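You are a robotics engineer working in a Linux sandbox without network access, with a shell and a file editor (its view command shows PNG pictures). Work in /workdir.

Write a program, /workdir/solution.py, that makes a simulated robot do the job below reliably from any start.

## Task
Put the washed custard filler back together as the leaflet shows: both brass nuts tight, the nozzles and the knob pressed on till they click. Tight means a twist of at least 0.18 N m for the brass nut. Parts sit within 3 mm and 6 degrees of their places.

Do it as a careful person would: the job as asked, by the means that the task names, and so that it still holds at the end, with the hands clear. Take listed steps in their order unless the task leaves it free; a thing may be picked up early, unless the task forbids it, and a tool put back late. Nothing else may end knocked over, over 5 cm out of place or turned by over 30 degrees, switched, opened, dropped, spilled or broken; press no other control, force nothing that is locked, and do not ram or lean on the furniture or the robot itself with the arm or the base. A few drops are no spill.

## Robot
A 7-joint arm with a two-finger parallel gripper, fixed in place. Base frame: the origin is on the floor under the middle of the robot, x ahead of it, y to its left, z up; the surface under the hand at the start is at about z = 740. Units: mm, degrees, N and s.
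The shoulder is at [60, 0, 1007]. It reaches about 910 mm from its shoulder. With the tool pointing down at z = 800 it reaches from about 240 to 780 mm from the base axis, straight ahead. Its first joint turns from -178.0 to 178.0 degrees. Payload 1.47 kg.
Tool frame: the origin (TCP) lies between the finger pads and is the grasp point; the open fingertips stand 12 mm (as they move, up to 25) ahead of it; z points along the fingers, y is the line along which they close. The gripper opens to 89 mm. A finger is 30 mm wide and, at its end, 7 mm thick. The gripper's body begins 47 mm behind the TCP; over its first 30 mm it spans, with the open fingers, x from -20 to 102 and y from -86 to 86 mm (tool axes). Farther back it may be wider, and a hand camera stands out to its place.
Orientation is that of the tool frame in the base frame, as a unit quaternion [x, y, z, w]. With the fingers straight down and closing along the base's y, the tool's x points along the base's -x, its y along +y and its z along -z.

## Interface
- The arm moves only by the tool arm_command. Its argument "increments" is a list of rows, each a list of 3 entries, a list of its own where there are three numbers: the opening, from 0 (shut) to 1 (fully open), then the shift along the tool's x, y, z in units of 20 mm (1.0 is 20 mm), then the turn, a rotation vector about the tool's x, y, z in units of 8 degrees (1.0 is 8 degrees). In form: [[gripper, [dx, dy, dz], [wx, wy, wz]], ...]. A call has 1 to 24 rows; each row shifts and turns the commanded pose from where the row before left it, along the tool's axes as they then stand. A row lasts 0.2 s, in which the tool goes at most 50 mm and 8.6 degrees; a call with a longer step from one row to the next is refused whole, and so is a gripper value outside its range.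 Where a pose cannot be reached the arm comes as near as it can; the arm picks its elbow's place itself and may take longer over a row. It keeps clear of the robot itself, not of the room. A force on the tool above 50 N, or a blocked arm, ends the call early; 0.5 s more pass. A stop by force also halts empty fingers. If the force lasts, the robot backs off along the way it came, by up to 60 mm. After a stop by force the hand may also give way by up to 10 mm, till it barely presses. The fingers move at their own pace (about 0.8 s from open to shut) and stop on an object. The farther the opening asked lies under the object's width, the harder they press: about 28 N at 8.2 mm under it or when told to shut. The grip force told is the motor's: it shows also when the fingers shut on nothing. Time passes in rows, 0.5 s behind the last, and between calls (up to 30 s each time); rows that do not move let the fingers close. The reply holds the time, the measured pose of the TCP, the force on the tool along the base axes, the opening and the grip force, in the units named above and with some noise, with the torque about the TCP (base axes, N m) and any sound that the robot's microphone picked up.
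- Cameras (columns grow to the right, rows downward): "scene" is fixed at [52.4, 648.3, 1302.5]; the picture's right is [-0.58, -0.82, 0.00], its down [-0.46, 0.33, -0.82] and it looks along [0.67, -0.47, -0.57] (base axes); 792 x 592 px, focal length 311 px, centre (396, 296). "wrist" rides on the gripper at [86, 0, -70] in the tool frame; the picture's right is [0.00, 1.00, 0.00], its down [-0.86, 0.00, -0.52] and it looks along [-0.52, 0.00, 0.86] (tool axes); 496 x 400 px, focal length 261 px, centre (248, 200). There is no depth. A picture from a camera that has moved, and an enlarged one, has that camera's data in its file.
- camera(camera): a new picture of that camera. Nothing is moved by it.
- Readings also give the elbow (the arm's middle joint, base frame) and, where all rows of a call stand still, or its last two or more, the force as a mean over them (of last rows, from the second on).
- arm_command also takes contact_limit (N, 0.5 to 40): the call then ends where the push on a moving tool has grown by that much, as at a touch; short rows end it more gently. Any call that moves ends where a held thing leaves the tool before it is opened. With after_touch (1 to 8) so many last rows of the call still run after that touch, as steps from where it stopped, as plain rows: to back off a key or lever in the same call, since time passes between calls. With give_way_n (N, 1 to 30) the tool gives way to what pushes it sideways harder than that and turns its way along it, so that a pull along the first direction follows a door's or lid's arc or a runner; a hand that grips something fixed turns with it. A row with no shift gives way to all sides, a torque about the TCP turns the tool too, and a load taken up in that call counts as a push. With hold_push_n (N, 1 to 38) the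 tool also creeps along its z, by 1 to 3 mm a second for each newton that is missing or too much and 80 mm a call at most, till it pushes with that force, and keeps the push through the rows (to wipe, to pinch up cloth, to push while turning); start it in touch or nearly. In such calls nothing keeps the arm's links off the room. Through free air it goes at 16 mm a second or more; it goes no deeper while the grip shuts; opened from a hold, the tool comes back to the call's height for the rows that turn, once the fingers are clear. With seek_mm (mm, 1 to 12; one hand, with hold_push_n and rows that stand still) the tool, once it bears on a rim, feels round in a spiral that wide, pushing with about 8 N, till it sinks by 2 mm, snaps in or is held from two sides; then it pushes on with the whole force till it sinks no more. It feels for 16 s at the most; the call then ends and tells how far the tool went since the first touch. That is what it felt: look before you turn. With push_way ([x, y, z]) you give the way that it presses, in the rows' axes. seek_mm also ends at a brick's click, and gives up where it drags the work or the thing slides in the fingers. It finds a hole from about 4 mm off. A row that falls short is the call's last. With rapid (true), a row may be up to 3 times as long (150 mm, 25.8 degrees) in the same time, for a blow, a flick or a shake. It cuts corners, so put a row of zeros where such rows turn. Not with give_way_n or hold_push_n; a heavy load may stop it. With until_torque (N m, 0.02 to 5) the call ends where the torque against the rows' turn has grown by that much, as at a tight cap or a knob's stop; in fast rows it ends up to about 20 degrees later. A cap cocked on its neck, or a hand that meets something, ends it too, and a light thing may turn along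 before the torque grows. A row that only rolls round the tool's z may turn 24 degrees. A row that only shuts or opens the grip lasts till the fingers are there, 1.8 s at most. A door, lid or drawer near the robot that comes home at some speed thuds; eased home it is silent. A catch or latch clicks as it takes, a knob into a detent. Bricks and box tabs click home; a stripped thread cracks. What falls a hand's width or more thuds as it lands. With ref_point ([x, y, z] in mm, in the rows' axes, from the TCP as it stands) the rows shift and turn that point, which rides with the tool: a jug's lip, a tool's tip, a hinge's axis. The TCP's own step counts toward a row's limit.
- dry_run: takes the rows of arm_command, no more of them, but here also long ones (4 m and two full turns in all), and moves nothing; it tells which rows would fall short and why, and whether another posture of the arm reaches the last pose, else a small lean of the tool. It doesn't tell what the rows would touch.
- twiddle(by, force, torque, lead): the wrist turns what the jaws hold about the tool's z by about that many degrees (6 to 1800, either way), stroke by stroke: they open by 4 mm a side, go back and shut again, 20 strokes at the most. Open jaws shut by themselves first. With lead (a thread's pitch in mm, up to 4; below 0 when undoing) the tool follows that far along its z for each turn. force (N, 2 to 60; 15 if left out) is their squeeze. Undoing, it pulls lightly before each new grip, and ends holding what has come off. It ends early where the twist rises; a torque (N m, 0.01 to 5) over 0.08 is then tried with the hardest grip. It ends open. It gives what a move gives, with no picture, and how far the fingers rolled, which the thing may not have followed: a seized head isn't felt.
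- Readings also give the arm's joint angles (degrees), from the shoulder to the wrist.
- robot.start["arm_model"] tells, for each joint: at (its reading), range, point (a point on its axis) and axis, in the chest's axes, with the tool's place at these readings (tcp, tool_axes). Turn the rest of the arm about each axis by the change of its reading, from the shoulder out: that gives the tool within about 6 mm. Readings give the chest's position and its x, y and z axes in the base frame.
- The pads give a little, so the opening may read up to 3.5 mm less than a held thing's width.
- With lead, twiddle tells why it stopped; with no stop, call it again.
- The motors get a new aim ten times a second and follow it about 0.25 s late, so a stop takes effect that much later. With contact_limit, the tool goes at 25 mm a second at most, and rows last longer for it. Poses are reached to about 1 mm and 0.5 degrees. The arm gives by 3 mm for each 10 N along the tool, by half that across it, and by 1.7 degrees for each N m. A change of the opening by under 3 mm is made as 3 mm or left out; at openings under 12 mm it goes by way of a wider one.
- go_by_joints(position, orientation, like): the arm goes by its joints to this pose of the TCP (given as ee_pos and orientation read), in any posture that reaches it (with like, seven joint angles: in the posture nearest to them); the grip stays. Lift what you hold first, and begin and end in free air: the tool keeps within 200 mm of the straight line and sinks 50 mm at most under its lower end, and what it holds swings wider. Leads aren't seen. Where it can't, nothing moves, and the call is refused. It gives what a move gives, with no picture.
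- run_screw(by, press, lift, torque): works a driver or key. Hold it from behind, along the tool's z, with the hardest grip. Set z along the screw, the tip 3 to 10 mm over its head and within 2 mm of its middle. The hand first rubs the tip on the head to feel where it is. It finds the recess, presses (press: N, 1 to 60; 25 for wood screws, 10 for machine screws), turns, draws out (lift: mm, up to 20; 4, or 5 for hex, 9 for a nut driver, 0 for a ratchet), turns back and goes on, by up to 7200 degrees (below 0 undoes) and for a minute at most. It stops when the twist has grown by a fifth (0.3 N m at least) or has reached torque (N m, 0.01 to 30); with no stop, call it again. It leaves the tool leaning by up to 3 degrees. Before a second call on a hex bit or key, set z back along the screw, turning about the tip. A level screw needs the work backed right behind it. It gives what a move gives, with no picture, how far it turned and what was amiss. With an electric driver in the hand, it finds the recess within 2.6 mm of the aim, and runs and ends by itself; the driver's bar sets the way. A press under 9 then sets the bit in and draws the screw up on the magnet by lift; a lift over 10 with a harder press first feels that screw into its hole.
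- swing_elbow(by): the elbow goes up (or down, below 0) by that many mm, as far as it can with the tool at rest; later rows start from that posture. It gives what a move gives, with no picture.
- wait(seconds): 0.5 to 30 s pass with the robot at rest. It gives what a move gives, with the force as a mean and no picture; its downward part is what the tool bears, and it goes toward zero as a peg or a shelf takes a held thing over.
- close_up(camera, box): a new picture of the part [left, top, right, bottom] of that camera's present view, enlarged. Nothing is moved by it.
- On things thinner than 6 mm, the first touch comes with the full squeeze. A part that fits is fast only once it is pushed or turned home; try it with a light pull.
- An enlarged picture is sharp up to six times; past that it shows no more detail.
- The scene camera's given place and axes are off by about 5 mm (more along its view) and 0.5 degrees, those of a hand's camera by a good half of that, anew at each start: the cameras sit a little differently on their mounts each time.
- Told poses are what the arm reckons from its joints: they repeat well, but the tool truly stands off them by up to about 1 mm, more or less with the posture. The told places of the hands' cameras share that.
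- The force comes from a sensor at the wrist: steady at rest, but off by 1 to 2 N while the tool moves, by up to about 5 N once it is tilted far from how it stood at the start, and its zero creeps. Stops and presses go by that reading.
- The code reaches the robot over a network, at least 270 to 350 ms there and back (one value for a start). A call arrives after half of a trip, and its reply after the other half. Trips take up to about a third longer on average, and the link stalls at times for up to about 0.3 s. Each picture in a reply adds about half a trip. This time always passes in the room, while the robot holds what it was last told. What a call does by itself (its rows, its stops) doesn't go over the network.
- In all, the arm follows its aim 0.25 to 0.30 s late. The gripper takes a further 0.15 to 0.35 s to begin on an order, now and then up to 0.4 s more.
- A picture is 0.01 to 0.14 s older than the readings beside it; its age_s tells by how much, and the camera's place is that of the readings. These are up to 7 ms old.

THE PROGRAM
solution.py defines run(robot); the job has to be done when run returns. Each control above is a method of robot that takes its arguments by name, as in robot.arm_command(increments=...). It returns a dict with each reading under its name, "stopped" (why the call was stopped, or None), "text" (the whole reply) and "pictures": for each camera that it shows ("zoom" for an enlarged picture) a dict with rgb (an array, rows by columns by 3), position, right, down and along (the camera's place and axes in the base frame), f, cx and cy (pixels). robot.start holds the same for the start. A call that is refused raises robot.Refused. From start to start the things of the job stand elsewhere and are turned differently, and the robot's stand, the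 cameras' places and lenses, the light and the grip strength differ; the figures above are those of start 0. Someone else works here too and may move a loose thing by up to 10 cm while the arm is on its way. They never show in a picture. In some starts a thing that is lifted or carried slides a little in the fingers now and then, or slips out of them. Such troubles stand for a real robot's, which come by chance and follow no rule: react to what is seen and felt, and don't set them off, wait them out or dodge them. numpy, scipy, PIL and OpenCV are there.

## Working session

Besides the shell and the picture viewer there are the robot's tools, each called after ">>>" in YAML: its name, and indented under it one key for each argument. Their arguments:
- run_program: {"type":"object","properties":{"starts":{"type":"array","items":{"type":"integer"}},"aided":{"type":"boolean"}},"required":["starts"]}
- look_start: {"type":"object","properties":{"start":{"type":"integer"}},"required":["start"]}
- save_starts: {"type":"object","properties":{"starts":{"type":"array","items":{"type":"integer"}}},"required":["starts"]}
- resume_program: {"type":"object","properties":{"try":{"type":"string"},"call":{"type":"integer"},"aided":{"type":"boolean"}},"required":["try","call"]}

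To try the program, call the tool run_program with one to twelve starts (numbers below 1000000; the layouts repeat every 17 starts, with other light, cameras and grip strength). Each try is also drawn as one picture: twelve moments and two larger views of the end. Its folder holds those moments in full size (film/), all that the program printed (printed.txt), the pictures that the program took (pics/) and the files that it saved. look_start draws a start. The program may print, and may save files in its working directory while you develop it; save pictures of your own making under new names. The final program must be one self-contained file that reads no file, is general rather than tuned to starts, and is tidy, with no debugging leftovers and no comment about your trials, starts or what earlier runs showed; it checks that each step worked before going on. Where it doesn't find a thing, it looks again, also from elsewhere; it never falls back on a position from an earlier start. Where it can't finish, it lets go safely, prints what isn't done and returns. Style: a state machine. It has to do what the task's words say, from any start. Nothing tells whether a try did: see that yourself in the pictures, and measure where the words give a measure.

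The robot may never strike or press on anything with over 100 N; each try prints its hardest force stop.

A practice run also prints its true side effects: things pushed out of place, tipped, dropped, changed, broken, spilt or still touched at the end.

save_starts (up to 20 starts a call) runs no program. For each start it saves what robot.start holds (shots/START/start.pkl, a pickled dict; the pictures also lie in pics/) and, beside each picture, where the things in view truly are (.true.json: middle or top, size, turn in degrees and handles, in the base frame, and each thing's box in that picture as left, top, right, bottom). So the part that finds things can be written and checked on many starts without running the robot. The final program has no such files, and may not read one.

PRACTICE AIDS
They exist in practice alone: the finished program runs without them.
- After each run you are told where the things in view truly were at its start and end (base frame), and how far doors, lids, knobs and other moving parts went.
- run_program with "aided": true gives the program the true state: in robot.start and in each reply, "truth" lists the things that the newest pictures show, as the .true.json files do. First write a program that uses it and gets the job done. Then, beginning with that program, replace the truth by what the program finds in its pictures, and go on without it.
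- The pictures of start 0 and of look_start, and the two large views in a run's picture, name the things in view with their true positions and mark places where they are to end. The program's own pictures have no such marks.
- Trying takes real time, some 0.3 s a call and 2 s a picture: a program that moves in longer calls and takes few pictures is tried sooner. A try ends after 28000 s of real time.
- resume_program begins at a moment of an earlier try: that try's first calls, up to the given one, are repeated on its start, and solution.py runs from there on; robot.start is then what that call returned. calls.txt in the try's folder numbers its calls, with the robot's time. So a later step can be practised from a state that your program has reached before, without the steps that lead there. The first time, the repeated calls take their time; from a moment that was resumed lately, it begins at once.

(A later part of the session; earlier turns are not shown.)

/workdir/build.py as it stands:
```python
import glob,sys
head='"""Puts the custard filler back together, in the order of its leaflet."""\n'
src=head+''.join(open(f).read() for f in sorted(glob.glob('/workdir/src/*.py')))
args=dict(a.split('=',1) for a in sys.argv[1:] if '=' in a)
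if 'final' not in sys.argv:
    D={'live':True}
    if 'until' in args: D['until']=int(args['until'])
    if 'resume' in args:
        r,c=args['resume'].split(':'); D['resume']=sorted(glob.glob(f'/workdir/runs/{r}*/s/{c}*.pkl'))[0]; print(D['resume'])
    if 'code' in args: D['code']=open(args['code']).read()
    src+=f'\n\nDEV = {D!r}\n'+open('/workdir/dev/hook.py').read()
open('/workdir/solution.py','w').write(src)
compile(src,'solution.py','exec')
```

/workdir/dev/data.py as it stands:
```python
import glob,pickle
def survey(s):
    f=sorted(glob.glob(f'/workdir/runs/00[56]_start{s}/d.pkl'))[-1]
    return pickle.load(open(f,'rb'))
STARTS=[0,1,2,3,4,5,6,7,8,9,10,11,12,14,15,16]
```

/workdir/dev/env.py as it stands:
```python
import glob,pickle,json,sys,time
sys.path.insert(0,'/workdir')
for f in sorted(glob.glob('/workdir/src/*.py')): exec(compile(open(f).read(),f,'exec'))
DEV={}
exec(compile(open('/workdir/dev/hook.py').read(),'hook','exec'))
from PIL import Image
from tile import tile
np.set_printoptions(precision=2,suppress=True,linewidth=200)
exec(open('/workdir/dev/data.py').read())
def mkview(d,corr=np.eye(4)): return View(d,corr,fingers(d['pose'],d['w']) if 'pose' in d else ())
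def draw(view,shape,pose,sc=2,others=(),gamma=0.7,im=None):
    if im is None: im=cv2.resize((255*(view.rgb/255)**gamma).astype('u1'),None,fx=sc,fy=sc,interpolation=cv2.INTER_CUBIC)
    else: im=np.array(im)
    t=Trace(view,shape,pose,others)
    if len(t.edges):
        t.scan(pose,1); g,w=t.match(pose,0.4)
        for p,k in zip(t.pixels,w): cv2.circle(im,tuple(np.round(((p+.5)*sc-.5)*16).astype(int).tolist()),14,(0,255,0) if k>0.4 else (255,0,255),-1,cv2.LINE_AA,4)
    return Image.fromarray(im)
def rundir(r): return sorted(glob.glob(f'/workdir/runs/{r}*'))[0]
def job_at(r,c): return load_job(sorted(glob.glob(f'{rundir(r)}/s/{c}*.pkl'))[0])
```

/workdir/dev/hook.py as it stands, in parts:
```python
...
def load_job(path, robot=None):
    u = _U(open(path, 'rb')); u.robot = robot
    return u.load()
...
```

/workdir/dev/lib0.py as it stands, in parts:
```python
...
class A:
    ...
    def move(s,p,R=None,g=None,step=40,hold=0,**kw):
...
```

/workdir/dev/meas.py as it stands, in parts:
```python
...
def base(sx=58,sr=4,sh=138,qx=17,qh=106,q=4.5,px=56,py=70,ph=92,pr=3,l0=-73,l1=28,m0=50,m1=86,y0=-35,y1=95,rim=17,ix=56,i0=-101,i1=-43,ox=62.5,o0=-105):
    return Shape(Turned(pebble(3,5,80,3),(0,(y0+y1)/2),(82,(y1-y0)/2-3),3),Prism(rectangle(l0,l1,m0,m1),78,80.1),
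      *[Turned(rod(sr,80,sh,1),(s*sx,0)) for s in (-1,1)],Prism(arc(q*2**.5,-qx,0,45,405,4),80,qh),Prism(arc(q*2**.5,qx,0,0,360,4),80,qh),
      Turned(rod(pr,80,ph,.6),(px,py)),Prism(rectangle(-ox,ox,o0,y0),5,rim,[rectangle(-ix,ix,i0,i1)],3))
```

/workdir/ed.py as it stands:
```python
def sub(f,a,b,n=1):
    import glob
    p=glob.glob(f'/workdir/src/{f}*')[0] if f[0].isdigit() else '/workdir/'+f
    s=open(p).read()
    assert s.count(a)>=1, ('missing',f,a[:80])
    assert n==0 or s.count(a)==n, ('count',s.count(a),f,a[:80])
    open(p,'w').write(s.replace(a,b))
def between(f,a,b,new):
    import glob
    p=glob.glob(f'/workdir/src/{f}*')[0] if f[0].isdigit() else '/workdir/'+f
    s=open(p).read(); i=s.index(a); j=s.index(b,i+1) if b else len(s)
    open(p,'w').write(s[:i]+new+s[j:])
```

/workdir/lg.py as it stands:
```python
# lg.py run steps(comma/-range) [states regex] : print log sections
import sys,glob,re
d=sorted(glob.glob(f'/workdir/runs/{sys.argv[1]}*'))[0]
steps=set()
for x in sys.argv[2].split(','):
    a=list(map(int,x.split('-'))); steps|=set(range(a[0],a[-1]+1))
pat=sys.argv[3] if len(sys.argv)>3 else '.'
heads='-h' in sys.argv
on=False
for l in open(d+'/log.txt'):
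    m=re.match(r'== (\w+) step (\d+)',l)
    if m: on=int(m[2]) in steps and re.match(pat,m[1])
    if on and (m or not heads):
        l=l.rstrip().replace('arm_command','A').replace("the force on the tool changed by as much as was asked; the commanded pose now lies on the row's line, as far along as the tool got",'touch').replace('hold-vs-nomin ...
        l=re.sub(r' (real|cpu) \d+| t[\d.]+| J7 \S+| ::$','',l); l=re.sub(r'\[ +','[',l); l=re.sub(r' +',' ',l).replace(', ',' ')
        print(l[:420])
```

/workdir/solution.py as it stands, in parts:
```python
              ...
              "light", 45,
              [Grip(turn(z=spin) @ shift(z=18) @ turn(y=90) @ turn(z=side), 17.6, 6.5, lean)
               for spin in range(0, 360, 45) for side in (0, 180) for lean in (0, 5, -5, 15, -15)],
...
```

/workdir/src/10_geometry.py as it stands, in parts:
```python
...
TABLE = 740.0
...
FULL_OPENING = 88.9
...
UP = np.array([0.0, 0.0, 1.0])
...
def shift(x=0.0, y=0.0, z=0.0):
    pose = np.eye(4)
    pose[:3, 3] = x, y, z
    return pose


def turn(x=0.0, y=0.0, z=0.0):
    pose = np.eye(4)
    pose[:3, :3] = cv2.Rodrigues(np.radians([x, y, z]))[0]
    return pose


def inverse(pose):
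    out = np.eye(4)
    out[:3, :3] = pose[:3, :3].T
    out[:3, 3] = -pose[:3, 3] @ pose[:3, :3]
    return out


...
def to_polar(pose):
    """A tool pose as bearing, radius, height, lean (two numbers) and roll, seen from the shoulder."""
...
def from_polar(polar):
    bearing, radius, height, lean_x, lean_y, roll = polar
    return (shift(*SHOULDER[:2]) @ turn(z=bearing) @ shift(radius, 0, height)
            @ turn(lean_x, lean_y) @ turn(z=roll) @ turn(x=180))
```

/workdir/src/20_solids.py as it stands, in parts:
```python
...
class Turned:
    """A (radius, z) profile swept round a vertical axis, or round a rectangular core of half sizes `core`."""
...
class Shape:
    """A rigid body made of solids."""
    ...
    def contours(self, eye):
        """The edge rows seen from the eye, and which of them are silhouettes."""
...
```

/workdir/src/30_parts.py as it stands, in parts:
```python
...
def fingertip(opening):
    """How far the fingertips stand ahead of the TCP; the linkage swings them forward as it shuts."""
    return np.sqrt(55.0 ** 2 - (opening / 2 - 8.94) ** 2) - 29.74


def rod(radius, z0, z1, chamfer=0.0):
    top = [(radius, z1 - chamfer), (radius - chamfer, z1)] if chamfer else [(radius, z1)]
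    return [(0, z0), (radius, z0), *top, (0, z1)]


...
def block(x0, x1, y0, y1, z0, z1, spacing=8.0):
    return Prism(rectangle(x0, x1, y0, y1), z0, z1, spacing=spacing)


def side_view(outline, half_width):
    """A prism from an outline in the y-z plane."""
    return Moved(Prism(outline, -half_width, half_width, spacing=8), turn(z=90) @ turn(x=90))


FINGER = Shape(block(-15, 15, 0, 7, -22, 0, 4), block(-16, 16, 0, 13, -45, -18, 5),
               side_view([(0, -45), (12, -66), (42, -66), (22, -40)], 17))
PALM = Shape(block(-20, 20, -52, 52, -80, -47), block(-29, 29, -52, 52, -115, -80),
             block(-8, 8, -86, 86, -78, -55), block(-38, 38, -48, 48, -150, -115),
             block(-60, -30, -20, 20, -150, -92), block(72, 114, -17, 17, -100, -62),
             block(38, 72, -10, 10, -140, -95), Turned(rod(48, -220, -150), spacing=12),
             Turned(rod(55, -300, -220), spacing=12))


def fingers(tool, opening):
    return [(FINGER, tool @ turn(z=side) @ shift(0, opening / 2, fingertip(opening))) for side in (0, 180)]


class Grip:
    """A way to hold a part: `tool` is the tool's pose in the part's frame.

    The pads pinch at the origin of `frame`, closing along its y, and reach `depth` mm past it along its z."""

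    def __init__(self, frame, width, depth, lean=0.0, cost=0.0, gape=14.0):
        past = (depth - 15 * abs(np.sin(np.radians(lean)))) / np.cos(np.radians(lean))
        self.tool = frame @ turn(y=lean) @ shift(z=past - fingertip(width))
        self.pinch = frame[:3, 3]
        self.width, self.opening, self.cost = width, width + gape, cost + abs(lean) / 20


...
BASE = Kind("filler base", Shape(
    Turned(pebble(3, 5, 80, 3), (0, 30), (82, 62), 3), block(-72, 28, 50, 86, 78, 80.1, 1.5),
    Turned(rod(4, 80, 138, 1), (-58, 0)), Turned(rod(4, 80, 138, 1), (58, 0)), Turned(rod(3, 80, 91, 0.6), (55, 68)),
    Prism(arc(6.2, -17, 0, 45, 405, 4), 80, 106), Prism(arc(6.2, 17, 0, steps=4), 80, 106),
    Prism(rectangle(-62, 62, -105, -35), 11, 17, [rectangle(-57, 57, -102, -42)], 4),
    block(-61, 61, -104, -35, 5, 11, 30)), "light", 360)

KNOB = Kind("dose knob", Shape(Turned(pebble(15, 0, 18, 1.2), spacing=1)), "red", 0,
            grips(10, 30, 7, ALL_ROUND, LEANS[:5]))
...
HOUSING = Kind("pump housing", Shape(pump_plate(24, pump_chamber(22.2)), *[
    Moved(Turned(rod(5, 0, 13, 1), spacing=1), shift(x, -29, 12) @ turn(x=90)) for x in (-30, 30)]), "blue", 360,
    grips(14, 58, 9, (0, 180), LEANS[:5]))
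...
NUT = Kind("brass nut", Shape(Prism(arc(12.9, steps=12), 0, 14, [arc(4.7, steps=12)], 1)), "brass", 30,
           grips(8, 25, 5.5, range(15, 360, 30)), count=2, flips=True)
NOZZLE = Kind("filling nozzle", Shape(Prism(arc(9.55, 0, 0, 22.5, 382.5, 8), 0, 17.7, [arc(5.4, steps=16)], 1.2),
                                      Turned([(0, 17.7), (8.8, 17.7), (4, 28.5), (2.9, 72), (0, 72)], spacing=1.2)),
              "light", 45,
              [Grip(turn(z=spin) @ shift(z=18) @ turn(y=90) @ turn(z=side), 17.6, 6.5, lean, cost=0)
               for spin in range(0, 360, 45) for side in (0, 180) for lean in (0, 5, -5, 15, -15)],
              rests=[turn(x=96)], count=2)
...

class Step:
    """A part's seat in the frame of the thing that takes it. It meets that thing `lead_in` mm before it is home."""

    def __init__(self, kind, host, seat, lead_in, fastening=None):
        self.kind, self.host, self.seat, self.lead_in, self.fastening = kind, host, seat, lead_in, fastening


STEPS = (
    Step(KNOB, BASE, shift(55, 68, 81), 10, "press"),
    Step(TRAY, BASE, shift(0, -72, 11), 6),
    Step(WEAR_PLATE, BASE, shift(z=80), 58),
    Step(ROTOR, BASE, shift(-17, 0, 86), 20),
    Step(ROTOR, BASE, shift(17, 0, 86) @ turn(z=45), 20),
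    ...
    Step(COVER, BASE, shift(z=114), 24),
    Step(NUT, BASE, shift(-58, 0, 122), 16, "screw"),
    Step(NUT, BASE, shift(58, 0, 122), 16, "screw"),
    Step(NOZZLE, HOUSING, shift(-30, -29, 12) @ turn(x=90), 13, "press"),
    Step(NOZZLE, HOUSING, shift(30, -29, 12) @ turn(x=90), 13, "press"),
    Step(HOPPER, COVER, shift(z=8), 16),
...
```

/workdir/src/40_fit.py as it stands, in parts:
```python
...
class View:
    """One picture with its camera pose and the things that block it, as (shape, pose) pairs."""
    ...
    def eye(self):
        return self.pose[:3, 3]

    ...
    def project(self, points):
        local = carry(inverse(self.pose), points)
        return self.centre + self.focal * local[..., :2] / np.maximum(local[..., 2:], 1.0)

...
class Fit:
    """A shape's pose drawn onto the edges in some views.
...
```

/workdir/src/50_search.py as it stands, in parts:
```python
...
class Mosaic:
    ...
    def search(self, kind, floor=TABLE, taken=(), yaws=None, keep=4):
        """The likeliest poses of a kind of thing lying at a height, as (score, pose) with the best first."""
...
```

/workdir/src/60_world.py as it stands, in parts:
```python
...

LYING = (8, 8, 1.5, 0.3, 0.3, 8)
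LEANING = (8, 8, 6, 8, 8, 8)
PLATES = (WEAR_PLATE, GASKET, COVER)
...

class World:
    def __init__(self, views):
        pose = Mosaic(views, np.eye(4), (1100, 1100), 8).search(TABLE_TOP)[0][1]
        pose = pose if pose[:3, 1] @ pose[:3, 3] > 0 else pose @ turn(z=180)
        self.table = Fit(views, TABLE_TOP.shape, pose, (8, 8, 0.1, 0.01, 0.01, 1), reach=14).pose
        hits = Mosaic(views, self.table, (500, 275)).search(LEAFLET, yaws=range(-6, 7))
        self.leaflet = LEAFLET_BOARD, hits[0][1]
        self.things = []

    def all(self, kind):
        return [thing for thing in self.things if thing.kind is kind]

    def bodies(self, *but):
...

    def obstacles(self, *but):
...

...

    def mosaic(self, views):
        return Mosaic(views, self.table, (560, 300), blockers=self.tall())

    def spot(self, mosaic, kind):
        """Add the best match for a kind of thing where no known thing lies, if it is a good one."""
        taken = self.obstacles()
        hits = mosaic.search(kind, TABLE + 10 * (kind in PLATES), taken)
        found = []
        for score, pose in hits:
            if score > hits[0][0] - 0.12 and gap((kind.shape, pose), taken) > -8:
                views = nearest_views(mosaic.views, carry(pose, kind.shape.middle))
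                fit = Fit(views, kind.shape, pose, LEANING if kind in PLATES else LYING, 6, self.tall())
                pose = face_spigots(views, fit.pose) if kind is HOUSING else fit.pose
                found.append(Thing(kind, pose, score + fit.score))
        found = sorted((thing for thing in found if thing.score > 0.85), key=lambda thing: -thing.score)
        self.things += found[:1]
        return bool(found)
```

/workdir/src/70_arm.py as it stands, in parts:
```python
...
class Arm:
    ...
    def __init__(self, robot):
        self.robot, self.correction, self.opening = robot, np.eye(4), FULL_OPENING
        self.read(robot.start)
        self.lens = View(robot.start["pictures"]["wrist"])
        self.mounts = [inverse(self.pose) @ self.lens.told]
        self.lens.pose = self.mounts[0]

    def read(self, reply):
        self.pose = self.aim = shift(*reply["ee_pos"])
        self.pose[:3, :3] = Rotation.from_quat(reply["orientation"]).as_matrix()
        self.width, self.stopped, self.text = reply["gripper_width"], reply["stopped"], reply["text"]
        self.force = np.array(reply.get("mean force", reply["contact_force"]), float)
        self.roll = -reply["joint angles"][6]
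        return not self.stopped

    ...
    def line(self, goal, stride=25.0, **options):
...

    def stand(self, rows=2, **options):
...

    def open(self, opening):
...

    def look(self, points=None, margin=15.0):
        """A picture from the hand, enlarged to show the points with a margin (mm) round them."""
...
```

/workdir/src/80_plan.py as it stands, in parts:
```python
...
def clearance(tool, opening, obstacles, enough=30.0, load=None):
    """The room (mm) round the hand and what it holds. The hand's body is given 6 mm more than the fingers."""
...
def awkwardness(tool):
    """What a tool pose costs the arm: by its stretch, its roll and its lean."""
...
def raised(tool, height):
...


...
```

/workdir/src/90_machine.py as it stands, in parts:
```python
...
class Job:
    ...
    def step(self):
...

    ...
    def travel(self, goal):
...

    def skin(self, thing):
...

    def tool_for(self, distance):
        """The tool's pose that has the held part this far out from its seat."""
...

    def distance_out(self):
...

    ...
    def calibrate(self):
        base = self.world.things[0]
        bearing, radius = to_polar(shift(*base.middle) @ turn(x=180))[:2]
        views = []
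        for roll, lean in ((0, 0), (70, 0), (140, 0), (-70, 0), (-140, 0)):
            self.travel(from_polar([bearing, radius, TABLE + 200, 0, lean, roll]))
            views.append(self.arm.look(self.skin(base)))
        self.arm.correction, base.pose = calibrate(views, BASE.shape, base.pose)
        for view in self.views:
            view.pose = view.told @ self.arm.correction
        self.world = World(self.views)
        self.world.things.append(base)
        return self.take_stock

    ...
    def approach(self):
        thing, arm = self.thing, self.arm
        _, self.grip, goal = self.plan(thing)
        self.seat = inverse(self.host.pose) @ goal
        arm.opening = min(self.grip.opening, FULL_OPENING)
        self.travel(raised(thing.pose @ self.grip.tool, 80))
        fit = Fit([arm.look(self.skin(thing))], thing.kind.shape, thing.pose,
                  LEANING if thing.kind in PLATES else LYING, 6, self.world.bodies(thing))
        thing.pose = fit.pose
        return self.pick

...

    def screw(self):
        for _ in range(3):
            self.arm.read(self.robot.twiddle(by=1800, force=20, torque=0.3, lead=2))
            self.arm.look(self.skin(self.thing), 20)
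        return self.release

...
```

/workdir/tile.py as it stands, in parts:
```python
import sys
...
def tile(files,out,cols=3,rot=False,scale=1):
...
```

View /tmp/a.png

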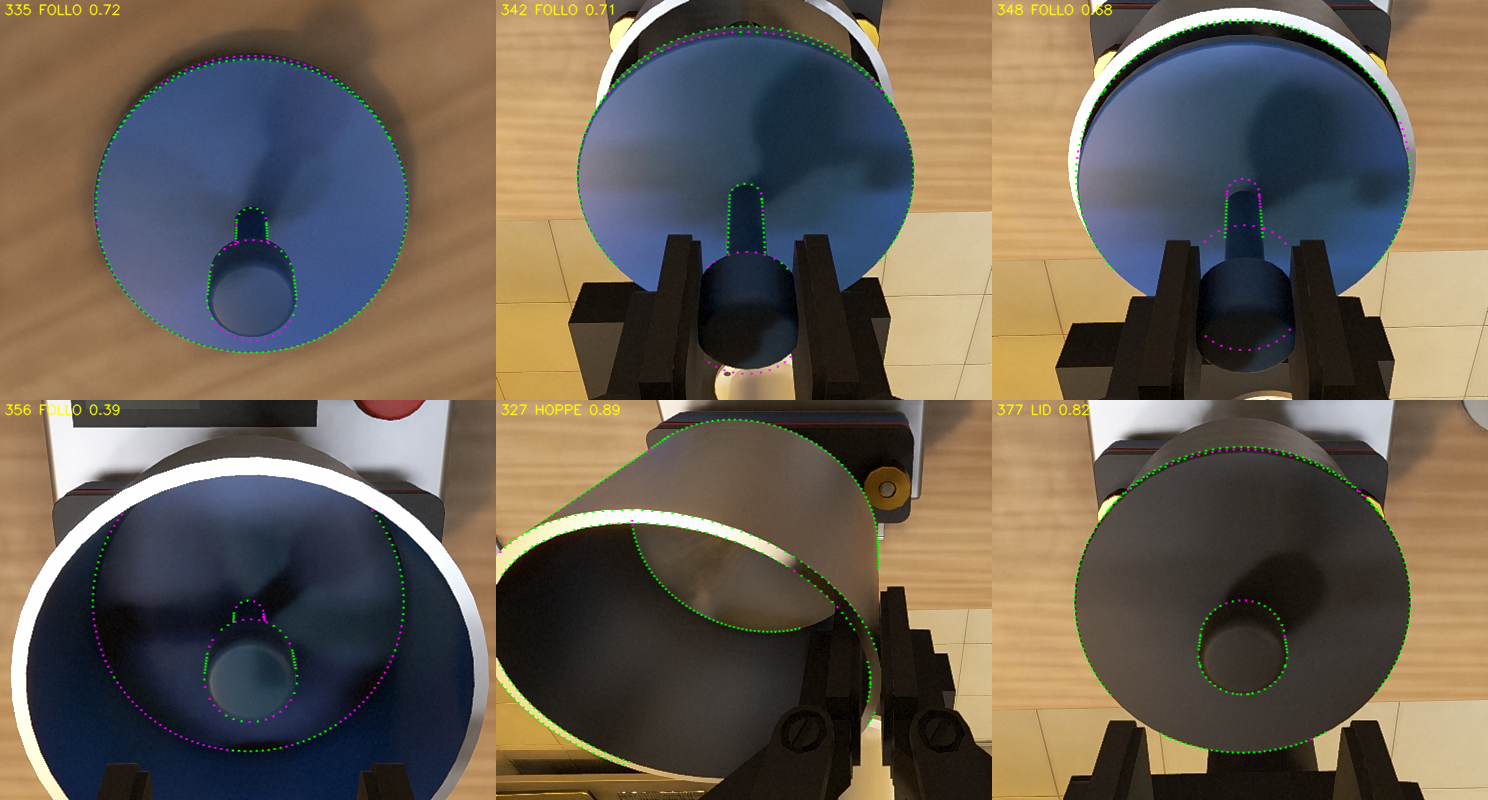

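```bash
cd /workdir; python3 lg.py 010 12 'pick|carry'; python3 - <<'E'
from ed import *
sub('30','''17.6, 6.5, lean, cost=0)''','''17.6, 6.5, lean)''')
sub('30','''    Step(NUT, BASE, shift(-58, 0, 122), 16, "screw"),
    Step(NUT, BASE, shift(58, 0, 122), 16, "screw"),
    Step(NOZZLE, HOUSING, shift(-30, -29, 12) @ turn(x=90), 13, "press"),
    Step(NOZZLE, HOUSING, shift(30, -29, 12) @ turn(x=90), 13, "press"),''','''    Step(NUT, BASE, shift(-58, 0, 122), 16, 7),
    Step(NUT, BASE, shift(58, 0, 122), 16, 7),
    Step(NOZZLE, HOUSING, shift(-30, -29, 12) @ turn(x=90), 13, 2),
    Step(NOZZLE, HOUSING, shift(30, -29, 12) @ turn(x=90), 13, 2),''')
sub('30','shift(55, 68, 81), 10, "press"','shift(55, 68, 80.5), 10, 1')
between('30','class Step:','STEPS = (','''class Step:
    """A part's seat in the frame of the thing that takes it.

    The part meets that thing `lead_in` mm before it is home; the last `firm` mm have to be pressed or screwed."""

    def __init__(self, kind, host, seat, lead_in, firm=0):
        self.kind, self.host, self.seat, self.lead_in, self.firm = kind, host, seat, lead_in, firm


''')
sub('60','LYING = (8, 8, 1.5, 0.3, 0.3, 8)','LYING = (8, 8, 0.25, 0.2, 0.2, 8)')
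sub('60','''        self.things = []
''','''        self.things, self.floor = [], TABLE
''')
sub('60','mosaic.search(kind, TABLE + 10 * (kind in PLATES), taken)','mosaic.search(kind, self.floor + 12 * (kind in PLATES), taken)')
sub('60','class World:','''def best_fit(*fits):
    """The first of the fits, unless a later one is clearly better."""
    best = fits[0]
    for fit in fits[1:]:
        best = fit if fit.score > best.score + 0.05 * (best is fits[0]) else best
    return best


class World:''')
sub('60','''    def mosaic(self''','''    def move(self, thing, pose):
        """Set a thing's pose; what is mounted on the base goes along with it."""
        for rider in self.things:
            if rider.mounted and thing.kind is BASE:
                rider.pose = pose @ inverse(thing.pose) @ rider.pose
        thing.pose = pose

    def mosaic(self''')
sub('70','''        self.robot, self.correction, self.opening = robot, np.eye(4), FULL_OPENING
''','''        self.robot, self.correction, self.opening = robot, np.eye(4), FULL_OPENING
        self.clicks = 0
''')
sub('70','''        self.roll = -reply''','''        self.clicks += any(sound in self.text.partition("heard:")[2].split("\\n")[0] for sound in ("snap", "click"))
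        self.roll = -reply''')
sub('90','''        for roll, lean in ((0, 0), (70, 0), (140, 0), (-70, 0), (-140, 0)):
            self.travel(from_polar([bearing, radius, TABLE + 200, 0, lean, roll]))''','''        for roll in (135, 45, -45, -135):
            self.travel(from_polar([bearing, radius, TABLE + 200, 0, 0, roll]))''')
sub('90','''        self.world.things.append(base)
''','''        self.world.things, self.world.floor = [base], base.pose[2, 3]
''')
between('90','''        fit = Fit([arm.look(self.skin(thing))], thing.kind''','    def screw(','''        view, shape, others = arm.look(self.skin(thing)), thing.kind.shape, self.world.bodies(thing)
        thing.pose = best_fit(Fit([view], shape, thing.pose, LEANING if thing.kind in PLATES else LYING, 5, others),
                              Fit([view], shape, thing.pose, LEANING, 9, others)).pose
        return self.pick

    def pick(self):
        thing, arm = self.thing, self.arm
        tool = thing.pose @ self.grip.tool
        arm.line(raised(tool, 25))
        arm.line(tool, 5, contact_limit=6)
        arm.open(0)
        self.hold = inverse(self.grip.tool)
        self.hold[[0, 2], 3] -= (inverse(tool) @ arm.pose)[[0, 2], 3]
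        arm.line(raised(arm.aim, 35), 12)
        self.see_hold()
        return self.carry

    def see_hold(self):
        thing, arm = self.thing, self.arm
        view = arm.look(carry(arm.pose @ self.hold, thing.kind.shape.skin), 10)
        guess, shape, others = arm.pose @ self.hold, thing.kind.shape, self.world.bodies(thing)
        fit = best_fit(Fit([view], shape, guess, (1, 0.5, 0.3, 0.5, 0.7, 1), 2.5, others, arm.pose),
                       Fit([view], shape, guess, (3, 0.7, 3, 1, 5, 3), 6, others, arm.pose))
        thing.pose, self.hold = fit.pose, inverse(arm.pose) @ fit.pose

    def carry(self):
        self.travel(self.tool_for(self.step.lead_in + 14))
        return self.align

    def align(self):
        arm = self.arm
        self.see_hold()
        for host in dict.fromkeys((self.world.all(BASE)[0], self.host)):
            view = arm.look(self.skin(host), 8)
            fit = Fit([view], host.kind.shape, host.pose, (0.7, 0.7, 0.3, 0.1, 0.1, 0.3), 3, self.world.bodies(host))
            self.world.move(host, fit.pose)
        arm.line(self.tool_for(self.step.lead_in + 4), 8)
        return self.insert

    def insert(self):
        arm = self.arm
        for _ in range(8):
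            before = self.distance_out()
            free = arm.line(self.tool_for(-1.5), 2.5, contact_limit=6)
            if free or self.distance_out() < self.step.firm + 1.8 or self.distance_out() > before - 0.7:
                break
        return {KNOB: self.press, NOZZLE: self.press, NUT: self.screw}.get(self.step.kind, self.release)

    def press(self):
        arm = self.arm
        arm.clicks = 0
        if self.thing.kind is KNOB:
            arm.open(self.grip.opening)
            top = self.host.pose @ self.seat @ shift(z=18)
            tool = arm.aim.copy()
            tool[:3, 3] = top[:3, 3] + fingertip(0) * UP
            arm.line(raised(tool, 10))
            arm.open(0)
            arm.line(raised(tool, -3), 2.5, contact_limit=4)
            arm.stand(12, hold_push_n=34)
            arm.stand(6, hold_push_n=1)
            arm.line(raised(tool, 10))
        else:
            way = (-self.hold[:3, 2]).tolist()
            if self.distance_out() > 4:
                arm.stand(6, hold_push_n=10, push_way=way, seek_mm=3)
                self.see_hold()
            arm.stand(12, hold_push_n=15, push_way=way)
            self.see_hold()
            arm.stand(6, hold_push_n=1, push_way=way)
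            if not arm.clicks:
                arm.open(26)
                self.hold = shift(z=fingertip(8) - fingertip(17.6)) @ self.hold @ shift(z=-25)
                arm.line(self.tool_for(2), 8)
                arm.open(0)
                self.see_hold()
                for force in (20, 26, 34):
                    arm.stand(12, hold_push_n=force, push_way=way)
                    self.see_hold()
                    if arm.clicks:
                        break
                arm.stand(6, hold_push_n=1, push_way=way)
        return self.release

''')
E
cat > /tmp/c.py <<'E'
job.steps=[STEPS[i] for i in (2,5,10,11)]
E
python3 build.py code=/tmp/c.py
```

```text
== pick step 12 hopper call 314
 #315 A[3] p[699.9 -205.8 886.4] F[0.0 -0.2 0.3] T[0.01 -0.02 0.01] w21.6 g0.1
 #316 A[5] {cl: 6} p[699.7 -205.6 861.9] F[0.0 -0.2 0.3] T[0.0 -0.01 0.01] w21.6 g0.0
 #317 A[1] p[700.1 -206.0 862.5] F[0.0 -0.1 0.3] T[0.0 0.0 0.0] w21.6 g0.0
 #318 A[3] p[700.2 -205.8 862.5] F[0.15 0.01 0.36] T[0.06 -0.04 -0.02] w6.0 g27.6
 #319 A[3] p[700.2 -206.1 896.8] F[0.0 -0.4 -2.5] T[-0.08 0.04 0.0] w6.0 g27.6
== carry step 12 hopper call 319 H [0. 0. 0.] [0. 0. 0.] to-seat [220.21 159.21 -89.27] [-0.46 0.06 -12. ]
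 #320 A[12] p[502.2 -31.4 1034.0] F[-0.1 -0.3 -2.7] T[-0.11 -0.01 0.01] w6.0 g27.7
```

>>> run_program:
  starts: [1,6,11,15]

```text
start 1: the program ran to its end; ended at 117 s after 49 calls; force stops 0; side effects: none; picture: runs/011_start1/film.png
truly, at the start (base frame, mm): custard filler base middle [448.0, 10.0, 809.0], turned -90.0 degrees; wear plate middle [316.0, 381.0, 756.0], turned -88.0 degrees; pump gasket middle [406.0, 383.0, 755.0], turned -88.0 degrees; pump cover middle [515.0, 435.0, 764.0], turned -71.0 degrees; pump housing middle [537.0, 187.0, 752.0], turned -89.0 degrees; lobe rotor middle [302.0, -35.0, 751.0], turned 75.0 degrees; lobe rotor middle [435.0, 205.0, 751.0], turned 151.0 degrees; hopper middle [594.0, -178.0, 800.0], turned -4.0 degrees; follower plate middle [600.0, -337.0, 769.0], turned 21.0 degrees; hopper lid middle [362.0, -346.0, 757.0], turned -88.0 degrees; drip tray middle [353.0, -241.0, 750.0], turned 3.0 degrees; brass nut middle [298.0, 145.0, 747.0], turned -165.0 degrees; filling nozzle middle [375.0, -117.0, 747.0], turned -107.0 degrees; brass nut middle [312.0, 199.0, 747.0], turned -53.0 degrees; filling nozzle middle [468.0, -240.0, 747.0], turned -81.0 degrees; dose knob middle [617.0, -57.0, 749.0], turned 6.0 degrees
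truly, at the end (base frame, mm): custard filler base middle [448.0, 10.0, 809.0], turned -90.0 degrees; wear plate middle [452.0, 9.0, 823.0], turned -90.0 degrees; pump gasket middle [406.0, 383.0, 755.0], turned -88.0 degrees; pump cover middle [516.0, 435.0, 764.0], turned -71.0 degrees; pump housing middle [537.0, 187.0, 752.0], turned -89.0 degrees; lobe rotor middle [302.0, -35.0, 751.0], turned 75.0 degrees; lobe rotor middle [435.0, 205.0, 751.0], turned 151.0 degrees; hopper middle [594.0, -178.0, 800.0], turned -4.0 degrees; follower plate middle [600.0, -337.0, 769.0], turned 21.0 degrees; hopper lid middle [362.0, -346.0, 757.0], turned -88.0 degrees; drip tray middle [353.0, -241.0, 750.0], turned 3.0 degrees; brass nut middle [298.0, 145.0, 747.0], turned -165.0 degrees; filling nozzle middle [375.0, -117.0, 747.0], turned -107.0 degrees; brass nut middle [312.0, 199.0, 747.0], turned -53.0 degrees; filling nozzle middle [468.0, -240.0, 747.0], turned -81.0 degrees; dose knob middle [617.0, -57.0, 749.0], turned 6.0 degrees
Traceback (most recent call last):
  File "solution.py", line 1333, in run
    state = job.advance(state) if hasattr(job, 'advance') else state()
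                                                               ~~~~~^^
  File "solution.py", line 1118, in approach
    self.seat = inverse(self.host.pose) @ goal
                ~~~~~~~~~~~~~~~~~~~~~~~~^~~~~~
ValueError: matmul: Input operand 1 does not have enough dimensions (has 0, gufunc core with signature (n?,k),(k,m?)->(n?,m?) requires 1)

left 3 t 116.5 real 235 cpu 39

start 6: the program ran to its end; ended at 168 s after 72 calls; force stops 0; side effects: none; picture: runs/011_start6/film.png
truly, at the start (base frame, mm): custard filler base middle [473.0, 276.0, 809.0], turned 134.0 degrees; wear plate middle [138.0, 484.0, 756.0], turned -46.0 degrees; pump gasket middle [203.0, 546.0, 755.0], turned -46.0 degrees; pump cover middle [197.0, 678.0, 759.0], turned -48.0 degrees; pump housing middle [362.0, 458.0, 752.0], turned -65.0 degrees; lobe rotor middle [246.0, 372.0, 751.0], turned 70.0 degrees; lobe rotor middle [309.0, 326.0, 751.0], turned 76.0 degrees; hopper middle [777.0, 307.0, 800.0], turned 52.0 degrees; follower plate middle [650.0, 395.0, 769.0], turned -135.0 degrees; hopper lid middle [703.0, -60.0, 757.0], turned 120.0 degrees; drip tray middle [582.0, 21.0, 750.0], turned 31.0 degrees; brass nut middle [320.0, 225.0, 747.0], turned 11.0 degrees; filling nozzle middle [502.0, 132.0, 747.0], turned -26.0 degrees; brass nut middle [187.0, 348.0, 747.0], turned -141.0 degrees; filling nozzle middle [576.0, 112.0, 747.0], turned -49.0 degrees; dose knob middle [362.0, 164.0, 749.0], turned -138.0 degrees
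truly, at the end (base frame, mm): custard filler base middle [473.0, 276.0, 809.0], turned 134.0 degrees; wear plate middle [469.0, 273.0, 823.0], turned 134.0 degrees; pump gasket middle [203.0, 546.0, 755.0], turned -46.0 degrees; pump cover middle [197.0, 678.0, 759.0], turned -48.0 degrees; pump housing middle [475.0, 277.0, 838.0], turned 134.0 degrees; lobe rotor middle [246.0, 372.0, 751.0], turned 70.0 degrees; lobe rotor middle [309.0, 326.0, 751.0], turned 76.0 degrees; hopper middle [777.0, 307.0, 800.0], turned 52.0 degrees; follower plate middle [650.0, 395.0, 769.0], turned -135.0 degrees; hopper lid middle [703.0, -60.0, 757.0], turned 120.0 degrees; drip tray middle [582.0, 21.0, 750.0], turned 31.0 degrees; brass nut middle [320.0, 225.0, 747.0], turned 11.0 degrees; filling nozzle middle [502.0, 132.0, 747.0], turned -26.0 degrees; brass nut middle [187.0, 348.0, 747.0], turned -141.0 degrees; filling nozzle middle [576.0, 112.0, 747.0], turned -49.0 degrees; dose knob middle [362.0, 164.0, 749.0], turned -138.0 degrees
Traceback (most recent call last):
  File "solution.py", line 1333, in run
    state = job.advance(state) if hasattr(job, 'advance') else state()
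                                                               ~~~~~^^
  File "solution.py", line 1118, in approach
    self.seat = inverse(self.host.pose) @ goal
                ~~~~~~~~~~~~~~~~~~~~~~~~^~~~~~
ValueError: matmul: Input operand 1 does not have enough dimensions (has 0, gufunc core with signature (n?,k),(k,m?)->(n?,m?) requires 1)

left 2 t 167.3 real 334 cpu 39

start 11: the program ran to its end; ended at 121 s after 50 calls; force stops 0; side effects: none; picture: runs/011_start11/film.png
truly, at the start (base frame, mm): custard filler base middle [379.0, 339.0, 809.0], turned -43.0 degrees; wear plate middle [32.0, 522.0, 756.0], turned -40.0 degrees; pump gasket middle [90.0, 591.0, 755.0], turned -40.0 degrees; pump cover middle [73.0, 696.0, 761.0], turned 149.0 degrees; pump housing middle [304.0, 540.0, 752.0], turned -46.0 degrees; lobe rotor middle [187.0, 497.0, 751.0], turned -129.0 degrees; lobe rotor middle [251.0, 201.0, 751.0], turned 63.0 degrees; hopper middle [589.0, 438.0, 800.0], turned -169.0 degrees; follower plate middle [698.0, 103.0, 769.0], turned -82.0 degrees; hopper lid middle [606.0, -7.0, 757.0], turned -46.0 degrees; drip tray middle [500.0, 95.0, 750.0], turned 32.0 degrees; brass nut middle [265.0, 418.0, 747.0], turned 66.0 degrees; filling nozzle middle [399.0, 159.0, 747.0], turned -67.0 degrees; brass nut middle [240.0, 465.0, 747.0], turned 88.0 degrees; filling nozzle middle [429.0, 118.0, 747.0], turned -45.0 degrees; dose knob middle [133.0, 410.0, 749.0], turned -72.0 degrees
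truly, at the end (base frame, mm): custard filler base middle [379.0, 339.0, 809.0], turned -43.0 degrees; wear plate middle [382.0, 342.0, 865.0], turned 137.0 degrees; pump gasket middle [90.0, 591.0, 755.0], turned -40.0 degrees; pump cover middle [73.0, 696.0, 761.0], turned 149.0 degrees; pump housing middle [304.0, 540.0, 752.0], turned -46.0 degrees; lobe rotor middle [187.0, 497.0, 751.0], turned -129.0 degrees; lobe rotor middle [251.0, 201.0, 751.0], turned 63.0 degrees; hopper middle [589.0, 438.0, 800.0], turned -169.0 degrees; follower plate middle [698.0, 103.0, 769.0], turned -82.0 degrees; hopper lid middle [606.0, -7.0, 757.0], turned -46.0 degrees; drip tray middle [500.0, 95.0, 750.0], turned 32.0 degrees; brass nut middle [265.0, 418.0, 747.0], turned 66.0 degrees; brass nut middle [240.0, 465.0, 747.0], turned 88.0 degrees; dose knob middle [133.0, 410.0, 749.0], turned -72.0 degrees; hopper stand middle [549.0, 245.0, 749.0], turned 135.0 degrees; leaflet middle [366.0, 693.0, 873.0], turned -45.0 degrees
Traceback (most recent call last):
  File "solution.py", line 1333, in run
    state = job.advance(state) if hasattr(job, 'advance') else state()
                                                               ~~~~~^^
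  File "solution.py", line 1118, in approach
    self.seat = inverse(self.host.pose) @ goal
                ~~~~~~~~~~~~~~~~~~~~~~~~^~~~~~
ValueError: matmul: Input operand 1 does not have enough dimensions (has 0, gufunc core with signature (n?,k),(k,m?)->(n?,m?) requires 1)

left 3 t 120.7 real 244 cpu 38

start 15: the program ran to its end; ended at 154 s after 67 calls; force stops 0; side effects: none; picture: runs/011_start15/film.png
truly, at the start (base frame, mm): custard filler base middle [403.0, 303.0, 809.0], turned -43.0 degrees; wear plate middle [65.0, 490.0, 756.0], turned -46.0 degrees; pump gasket middle [130.0, 552.0, 755.0], turned -46.0 degrees; pump cover middle [195.0, 614.0, 765.0], turned -46.0 degrees; pump housing middle [296.0, 465.0, 752.0], turned -47.0 degrees; lobe rotor middle [260.0, 207.0, 751.0], turned -151.0 degrees; lobe rotor middle [213.0, 279.0, 751.0], turned 174.0 degrees; hopper middle [685.0, 310.0, 800.0], turned 133.0 degrees; follower plate middle [780.0, 90.0, 769.0], turned 108.0 degrees; hopper lid middle [616.0, -66.0, 757.0], turned -8.0 degrees; drip tray middle [528.0, 65.0, 750.0], turned 50.0 degrees; brass nut middle [157.0, 317.0, 747.0], turned 73.0 degrees; filling nozzle middle [450.0, 146.0, 747.0], turned -49.0 degrees; brass nut middle [193.0, 389.0, 747.0], turned 149.0 degrees; filling nozzle middle [446.0, 67.0, 747.0], turned -45.0 degrees; dose knob middle [254.0, 342.0, 749.0], turned -110.0 degrees
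truly, at the end (base frame, mm): custard filler base middle [403.0, 303.0, 809.0], turned -43.0 degrees; wear plate middle [405.0, 307.0, 865.0], turned 137.0 degrees; pump gasket middle [130.0, 552.0, 755.0], turned -46.0 degrees; pump cover middle [195.0, 614.0, 765.0], turned -46.0 degrees; pump housing middle [401.0, 302.0, 880.0], turned -43.0 degrees; lobe rotor middle [260.0, 207.0, 751.0], turned -151.0 degrees; lobe rotor middle [213.0, 279.0, 751.0], turned 174.0 degrees; hopper middle [685.0, 310.0, 800.0], turned 133.0 degrees; follower plate middle [780.0, 90.0, 769.0], turned 108.0 degrees; hopper lid middle [616.0, -66.0, 757.0], turned -8.0 degrees; drip tray middle [528.0, 65.0, 750.0], turned 50.0 degrees; brass nut middle [157.0, 317.0, 747.0], turned 73.0 degrees; filling nozzle middle [450.0, 146.0, 747.0], turned -49.0 degrees; brass nut middle [193.0, 389.0, 747.0], turned 149.0 degrees; filling nozzle middle [446.0, 67.0, 747.0], turned -45.0 degrees; dose knob middle [254.0, 342.0, 749.0], turned -110.0 degrees
Traceback (most recent call last):
  File "solution.py", line 1333, in run
    state = job.advance(state) if hasattr(job, 'advance') else state()
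                                                               ~~~~~^^
  File "solution.py", line 1118, in approach
    self.seat = inverse(self.host.pose) @ goal
                ~~~~~~~~~~~~~~~~~~~~~~~~^~~~~~
ValueError: matmul: Input operand 1 does not have enough dimensions (has 0, gufunc core with signature (n?,k),(k,m?)->(n?,m?) requires 1)

left 2 t 152.7 real 306 cpu 38
```

```bash
cd /workdir; for s in 1 6 11 15; do echo S$s; python3 lg.py 011_start$s 11-13 'insert|release|verify' | grep -v '#.*w7[12]'; done 2>&1 | cut -c1-200; grep -A20 '== take_stock' runs/011_start11/log.txt | cut -c1-100; cat > /tmp/a.py <<'E'
exec(open('/workdir/dev/env.py').read())
for r in ('011_start1','011_start6'):
    j=load_job(glob.glob(f'/workdir/runs/{r}/s/*end.pkl')[0]); t=j.thing; ob=j.world.obstacles(t)
    names=['leaf','wall']+[x.kind.name for x in j.world.things if x is not t]
    for g in sorted(t.kind.grips,key=lambda g:g.cost+awkwardness(t.pose@g.tool))[:3]:
        for T in (t.pose@g.tool, min([j.host.pose@j.step.seat@s@g.tool for s in t.kind.spins],key=awkwardness)):
            print(r,t.kind.name,awkwardness(T),to_polar(T),[(n,round(c,1)) for n,o in zip(names,ob) if (c:=clearance(T,g.opening,[o]))<10][:5])
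E
python3 /tmp/a.py
```

```text
S1
== insert step 11 wear plate call 44 H [-0.36 -0.15 0.62] [0.33 -0.11 0.02] to-seat [-0.22 1.31 61.82] [0.04 -0.26 -0. ]
 #45 A[24] {cl: 6} p[452.9 11.3 895.2] F[0.4 0.1 -3.5] T[-0.02 0.1 0.0] w58.0 g28.7 :: row 4: touch
 #46 A[24] {cl: 6} p[452.9 11.2 895.1] F[0.0 0.3 -3.6] T[-0.03 0.09 0.03] w58.0 g27.5 :: row 2: touch
== release step 11 wear plate call 46 H [-0.36 -0.15 0.62] [0.33 -0.11 0.02] to-seat [-0.49 0.39 58.33] [0.05 -0.1 0.16]
== verify step 11 wear plate call 48
 fit WEAR_PLATE v[49] score 0.75 n278 at [452.24 10.23 823.1 ] moved [-0.61 0.04 4.92] [-0.14 0.53 0.25]
S6
== insert step 11 wear plate call 45 H [0.19 -0.2 0.72] [-0.54 -0.03 0.02] to-seat [0.65 0.15 62.34] [0.09 -0.07 0.17]
 #46 A[24] {cl: 6} p[469.3 272.1 860.1] F[2.5 1.9 -4.4] T[0.04 -0.06 0.0] w58.1 g28.2 :: row 17: touch
 #47 A[11] {cl: 6} p[469.6 272.1 849.6] F[3.2 2.6 -5.4] T[0.05 -0.03 0.03] w58.1 g27.8 :: row 7: touch
 #48 A[6] {cl: 6} p[469.6 272.0 844.6] F[3.6 2.4 -3.9] T[-0.03 -0.13 0.03] w58.1 g27.9 :: row 5: touch
 #49 A[4] {cl: 6} p[469.6 271.9 843.2] F[3.5 2.3 -3.9] T[-0.01 -0.12 -0.09] w58.1 g27.4 :: row 3: touch
 #50 A[4] {cl: 6} p[469.5 271.9 841.5] F[3.3 1.9 -2.0] T[-0.03 0.02 0.01] w58.1 g28.0 :: row 4: touch
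 #51 A[3] {cl: 6} p[469.5 271.9 841.5] F[3.3 1.8 -2.0] T[-0.02 0.01 0.0] w58.1 g27.9 :: row 3: touch
== release step 11 wear plate call 51 H [0.19 -0.2 0.72] [-0.54 -0.03 0.02] to-seat [0.55 1.03 5.14] [-0.02 -0.11 -0.05]
== verify step 11 wear plate call 53
 fit WEAR_PLATE v[54] score 0.62 n277 at [469.32 271.97 820.26] moved [0.67 0.4 2.59] [1.07 -1.23 -0.01]
== insert step 12 pump housing call 67 H [0.6 -0.02 0.52] [0.1 -0.14 0.01] to-seat [0.46 0.18 55.74] [-0.13 0.07 0.06]
 #68 A[23] {cl: 6} p[468.8 272.5 884.6] F[0.8 1.0 -1.6] T[0.02 0.02 -0.07] w58.1 g28.3 :: row 11: touch
 #69 A[16] {cl: 6} p[468.9 272.5 884.8] F[0.2 0.3 -1.6] T[0.02 -0.05 -0.03] w58.1 g28.0 :: row 3: touch
== release step 12 pump housing call 69 H [0.6 -0.02 0.52] [0.1 -0.14 0.01] to-seat [0.2 -0.64 36.95] [-0.13 0.07 -0.05]
== verify step 12 pump housing call 71
 fit HOUSING v[72] score 0.80 n519 at [474.52 277.16 832.93] moved [0.99 1.08 0.08] [0.48 -0.44 -0.03]
S11
== insert step 11 wear plate call 45 H [0.46 0.27 -0.12] [0.57 0.09 -0.1 ] to-seat [-0.69 0.29 61.22] [0.28 -0.11 0.13]
 #46 A[24] {cl: 6} p[381.9 341.7 879.6] F[0.2 -0.3 -2.5] T[0.05 0.01 0.02] w57.9 g28.2 :: row 11: touch
 #47 A[18] {cl: 6} p[382.0 341.8 879.6] F[0.2 -0.3 -2.2] T[0.05 0.02 0.01] w57.9 g27.9 :: row 3: touch
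== release step 11 wear plate call 47 H [0.46 0.27 -0.12] [0.57 0.09 -0.1 ] to-seat [-0.51 0.02 42.82] [0.28 -0.11 0.13]
== verify step 11 wear plate call 49
 fit WEAR_PLATE v[50] score 0.20 n292 at [383.27 347.5 821.45] moved [1.43 5.65 2.52] [0.62 0.14 -1.3 ]
S15
== insert step 11 wear plate call 45 H [-0.14 -0.14 1.02] [0.26 -0. -0.12] to-seat [0.2 -0.91 62.42] [-0.02 0.1 -0.1 ]
 #46 A[24] {cl: 6} p[405.5 306.3 879.6] F[-0.7 -0.3 -0.7] T[0.07 0.11 0.04] w58.0 g27.1 :: row 11: touch
 #47 A[18] {cl: 6} p[405.6 306.4 879.6] F[0.0 -0.1 -2.2] T[-0.08 -0.01 -0.02] w58.0 g27.2 :: row 3: touch
== release step 11 wear plate call 47 H [-0.14 -0.14 1.02] [0.26 -0. -0.12] to-seat [0.34 -0.5 43.11] [-0.02 0.1 -0.1 ]
== verify step 11 wear plate call 49
 fit WEAR_PLATE v[50] score 0.18 n257 at [404.01 311.49 818.25] moved [-1.98 4.3 0.76] [-1.2 -1.13 0.09]
== insert step 12 pump housing call 62 H [-0.24 -0.03 -0.07] [0.12 0.01 -0.03] to-seat [-0.47 -0.02 56.18] [-0.17 -0.2 -0.24]
 #63 A[24] {cl: 6} p[405.4 307.0 889.7] F[0.3 0.4 -1.1] T[-0.05 0.02 0.0] w58.0 g26.6 :: row 8: touch
 #64 A[18] {cl: 6} p[405.3 307.0 889.7] F[0.2 -0.2 0.4] T[-0.11 -0.01 -0.03] w58.0 g26.1 :: row 3: touch
== release step 12 pump housing call 64 H [-0.24 -0.03 -0.07] [0.12 0.01 -0.03] to-seat [-0.17 -0.24 42.77] [-0.3 0.12 -0.14]
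== verify step 12 pump housing call 66
 fit HOUSING v[67] score 0.16 n463 at [403.9 302.83 830.63] moved [2.4 0.64 -1.86] [1.29 0.3 -0.12]
== take_stock step 11 wear plate call 32 t57.5 real 109 cpu 13 
    filler base 0.92 [378.1  338.63 807.04] -43 0
    pump housing 1.38 [304.84 542.22 747.71] -46 0
    pump gasket 1.61 [ 89.44 593.46 750.5 ] -40 1
    follower plate 1.68 [700.54 104.54 764.69] -45 0
    wear plate 1.45 [ 31.72 523.79 753.26] -39 1
    hopper lid 1.69 [607.61  -6.96 752.61] -45 0
    pump cover 1.18 [ 72.57 698.68 755.83] -30 7
    drip tray 1.46 [500.97  95.21 745.27] 32 0
    dose knob 1.64 [133.27 412.34 744.52] -44 0
    hopper 1.3 [591.14 440.14 795.76] -44 0
    hopper stand 1.22 [549.84 245.45 745.23] -45 0
    lobe rotor 1.27 [187.04 499.33 746.62] -39 0
    lobe rotor 1.22 [251.77 201.39 746.51] -27 0
    brass nut 1.35 [264.97 420.22 742.52] -45 0
    brass nut 1.28 [239.98 466.64 742.51] -26 0
    filling nozzle 1.18 [399.54 159.23 742.52] -67 96
    filling nozzle 1.17 [430.26 118.61 742.51] -45 96
    correction [-6.52 -2.22  7.31] [ 0.14 -0.38 -0.11]
== choose step 11 wear plate call 32 t57.5 real 157 cpu 37 
== approach step 11 wear plate call 32 t57.5 real 157 cpu 37 
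011_start1 pump housing 0.28702167737113415 [ 21.26 521.72 761.88  -0.05  -0.17  69.56] [('leaf', np.float64(-6.4))]
011_start1 pump housing 0.46678898321636 [  1.49 392.8  847.65  -0.11  -0.35  88.65] [('wear plate', np.float64(8.3))]
011_start1 pump housing 0.7225323360600115 [  21.26  521.72  761.88   -0.05   -0.17 -110.44] [('leaf', np.float64(-6.6)), ('filler base', np.float64(2.1))]
011_start1 pump housing 0.49551017118076673 [  1.49 392.8  847.65  -0.11  -0.35 -91.35] [('wear plate', np.float64(8.3))]
011_start1 pump housing 0.47622812758441146 [ 20.93 520.6  764.53  11.22  -4.29  69.9 ] [('leaf', np.float64(-6.3))]
011_start1 pump housing 0.6686239172633832 [  1.03 392.73 850.31  11.9   -0.53  89.16] [('wear plate', np.float64(9.0))]
011_start6 filling nozzle 0.09564853510245898 [ 13.   543.84 762.41   2.86  -5.27  28.49] [('leaf', 0.0), ('wall', 0.0), ('filler base', 0.0), ('pump housing', 0.0), ('pump gasket', 0.0)]
011_start6 filling nozzle 2.506993641569588 [  31.4   543.08  851.43    0.13    0.17 -167.  ] [('pump housing', np.float64(2.0)), ('wear plate', np.float64(5.9))]
011_start6 filling nozzle 0.05560161788621175 [ 13.08 545.26 763.8    0.47  -0.87  28.41] [('leaf', 0.0), ('wall', 0.0), ('filler base', 0.0), ('pump housing', 0.0), ('pump gasket', 0.0)]
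011_start6 filling nozzle 2.519194504895019 [  31.36  541.38  852.64    1.26   -4.7  -166.97] [('pump housing', np.float64(1.0)), ('wear plate', np.float64(5.9))]
011_start6 filling nozzle 0.1359843966961302 [ 12.9  542.2  763.43   5.26  -9.65  28.59] [('leaf', 0.0), ('wall', 0.0), ('filler base', 0.0), ('pump housing', 0.0), ('pump gasket', 0.0)]
011_start6 filling nozzle 2.6453666826214124 [  31.44  544.78  852.63   -0.99    5.04 -167.04] [('pump housing', np.float64(2.8)), ('wear plate', np.float64(8.4))]
```

```bash
cd /workdir; python3 - <<'E'
from ed import *
between('30','FINGER = ','class Grip','''FINGER = Shape(block(-15, 15, 0, 7, -22, 0, 4), block(-16, 16, 0, 13, -45, -18, 5),
               side_view([(0, -45), (5, -53), (24, -68), (33, -61), (18, -40)], 17))
KNUCKLE = Shape(side_view([(-6, -6), (44, 4), (51, 13), (41, 45), (30, 45)], 9))
PALM = Shape(block(-20, 20, -46, 46, -80, -47), block(-29, 29, -52, 52, -115, -80),
             block(-38, 38, -48, 48, -150, -115), block(-60, -30, -20, 20, -150, -92),
             block(72, 114, -17, 17, -100, -62), block(38, 72, -10, 10, -140, -95),
             Turned(rod(48, -220, -150), spacing=12), Turned(rod(55, -300, -220), spacing=12))


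def fingers(tool, opening):
    return [(FINGER, tool @ turn(z=side) @ shift(0, opening / 2, fingertip(opening))) for side in (0, 180)]


def knuckles(tool, opening):
    angle = 40.2 - np.degrees(np.arcsin((opening / 2 - 8.94) / 55))
    return [(KNUCKLE, tool @ turn(z=side) @ shift(0, 35, -91) @ turn(x=angle)) for side in (0, 180)]


''')
sub('30','block(-61, 61, -104, -35, 5, 11, 30))','block(-61, 61, -104, -35, 5, 11, 30), block(-40, 40, 0, 60, 0, 5, 30))')
E
cat > /tmp/a.py <<'E'
exec(open('/workdir/dev/env.py').read())
D=pickle.load(open(rundir('004')+'/d.pkl','rb')); D=D[1] if isinstance(D,tuple) else D
ims=[]
for d in [x for x in D if x['tag']=='fingerside'][:3]:
    v=View(d); im=cv2.resize((255*(v.rgb/255)**0.55).astype('u1'),None,fx=1,fy=1)
    for (sh,P),c in zip(fingers(d['pose'],d['w'])+knuckles(d['pose'],d['w'])+[(PALM,d['pose'])],[(0,255,0)]*2+[(255,0,0)]*2+[(0,200,255)]):
        for p in v.project(carry(P,sh.contours(carry(inverse(P),v.eye))[0][:,0])): cv2.circle(im,(int(p[0]),int(p[1])),1,c,-1)
    ims.append(Image.fromarray(im).crop((130,0,662,592)))
tile(ims,'/tmp/a.png',3)
E
python3 /tmp/a.py
```

```text
Traceback (most recent call last):
  File "/tmp/a.py", line 6, in <module>
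    for (sh,P),c in zip(fingers(d['pose'],d['w'])+knuckles(d['pose'],d['w'])+[(PALM,d['pose'])],[(0,255,0)]*2+[(255,0,0)]*2+[(0,200,255)]):
                                ~^^^^^^^^
KeyError: 'pose'
```

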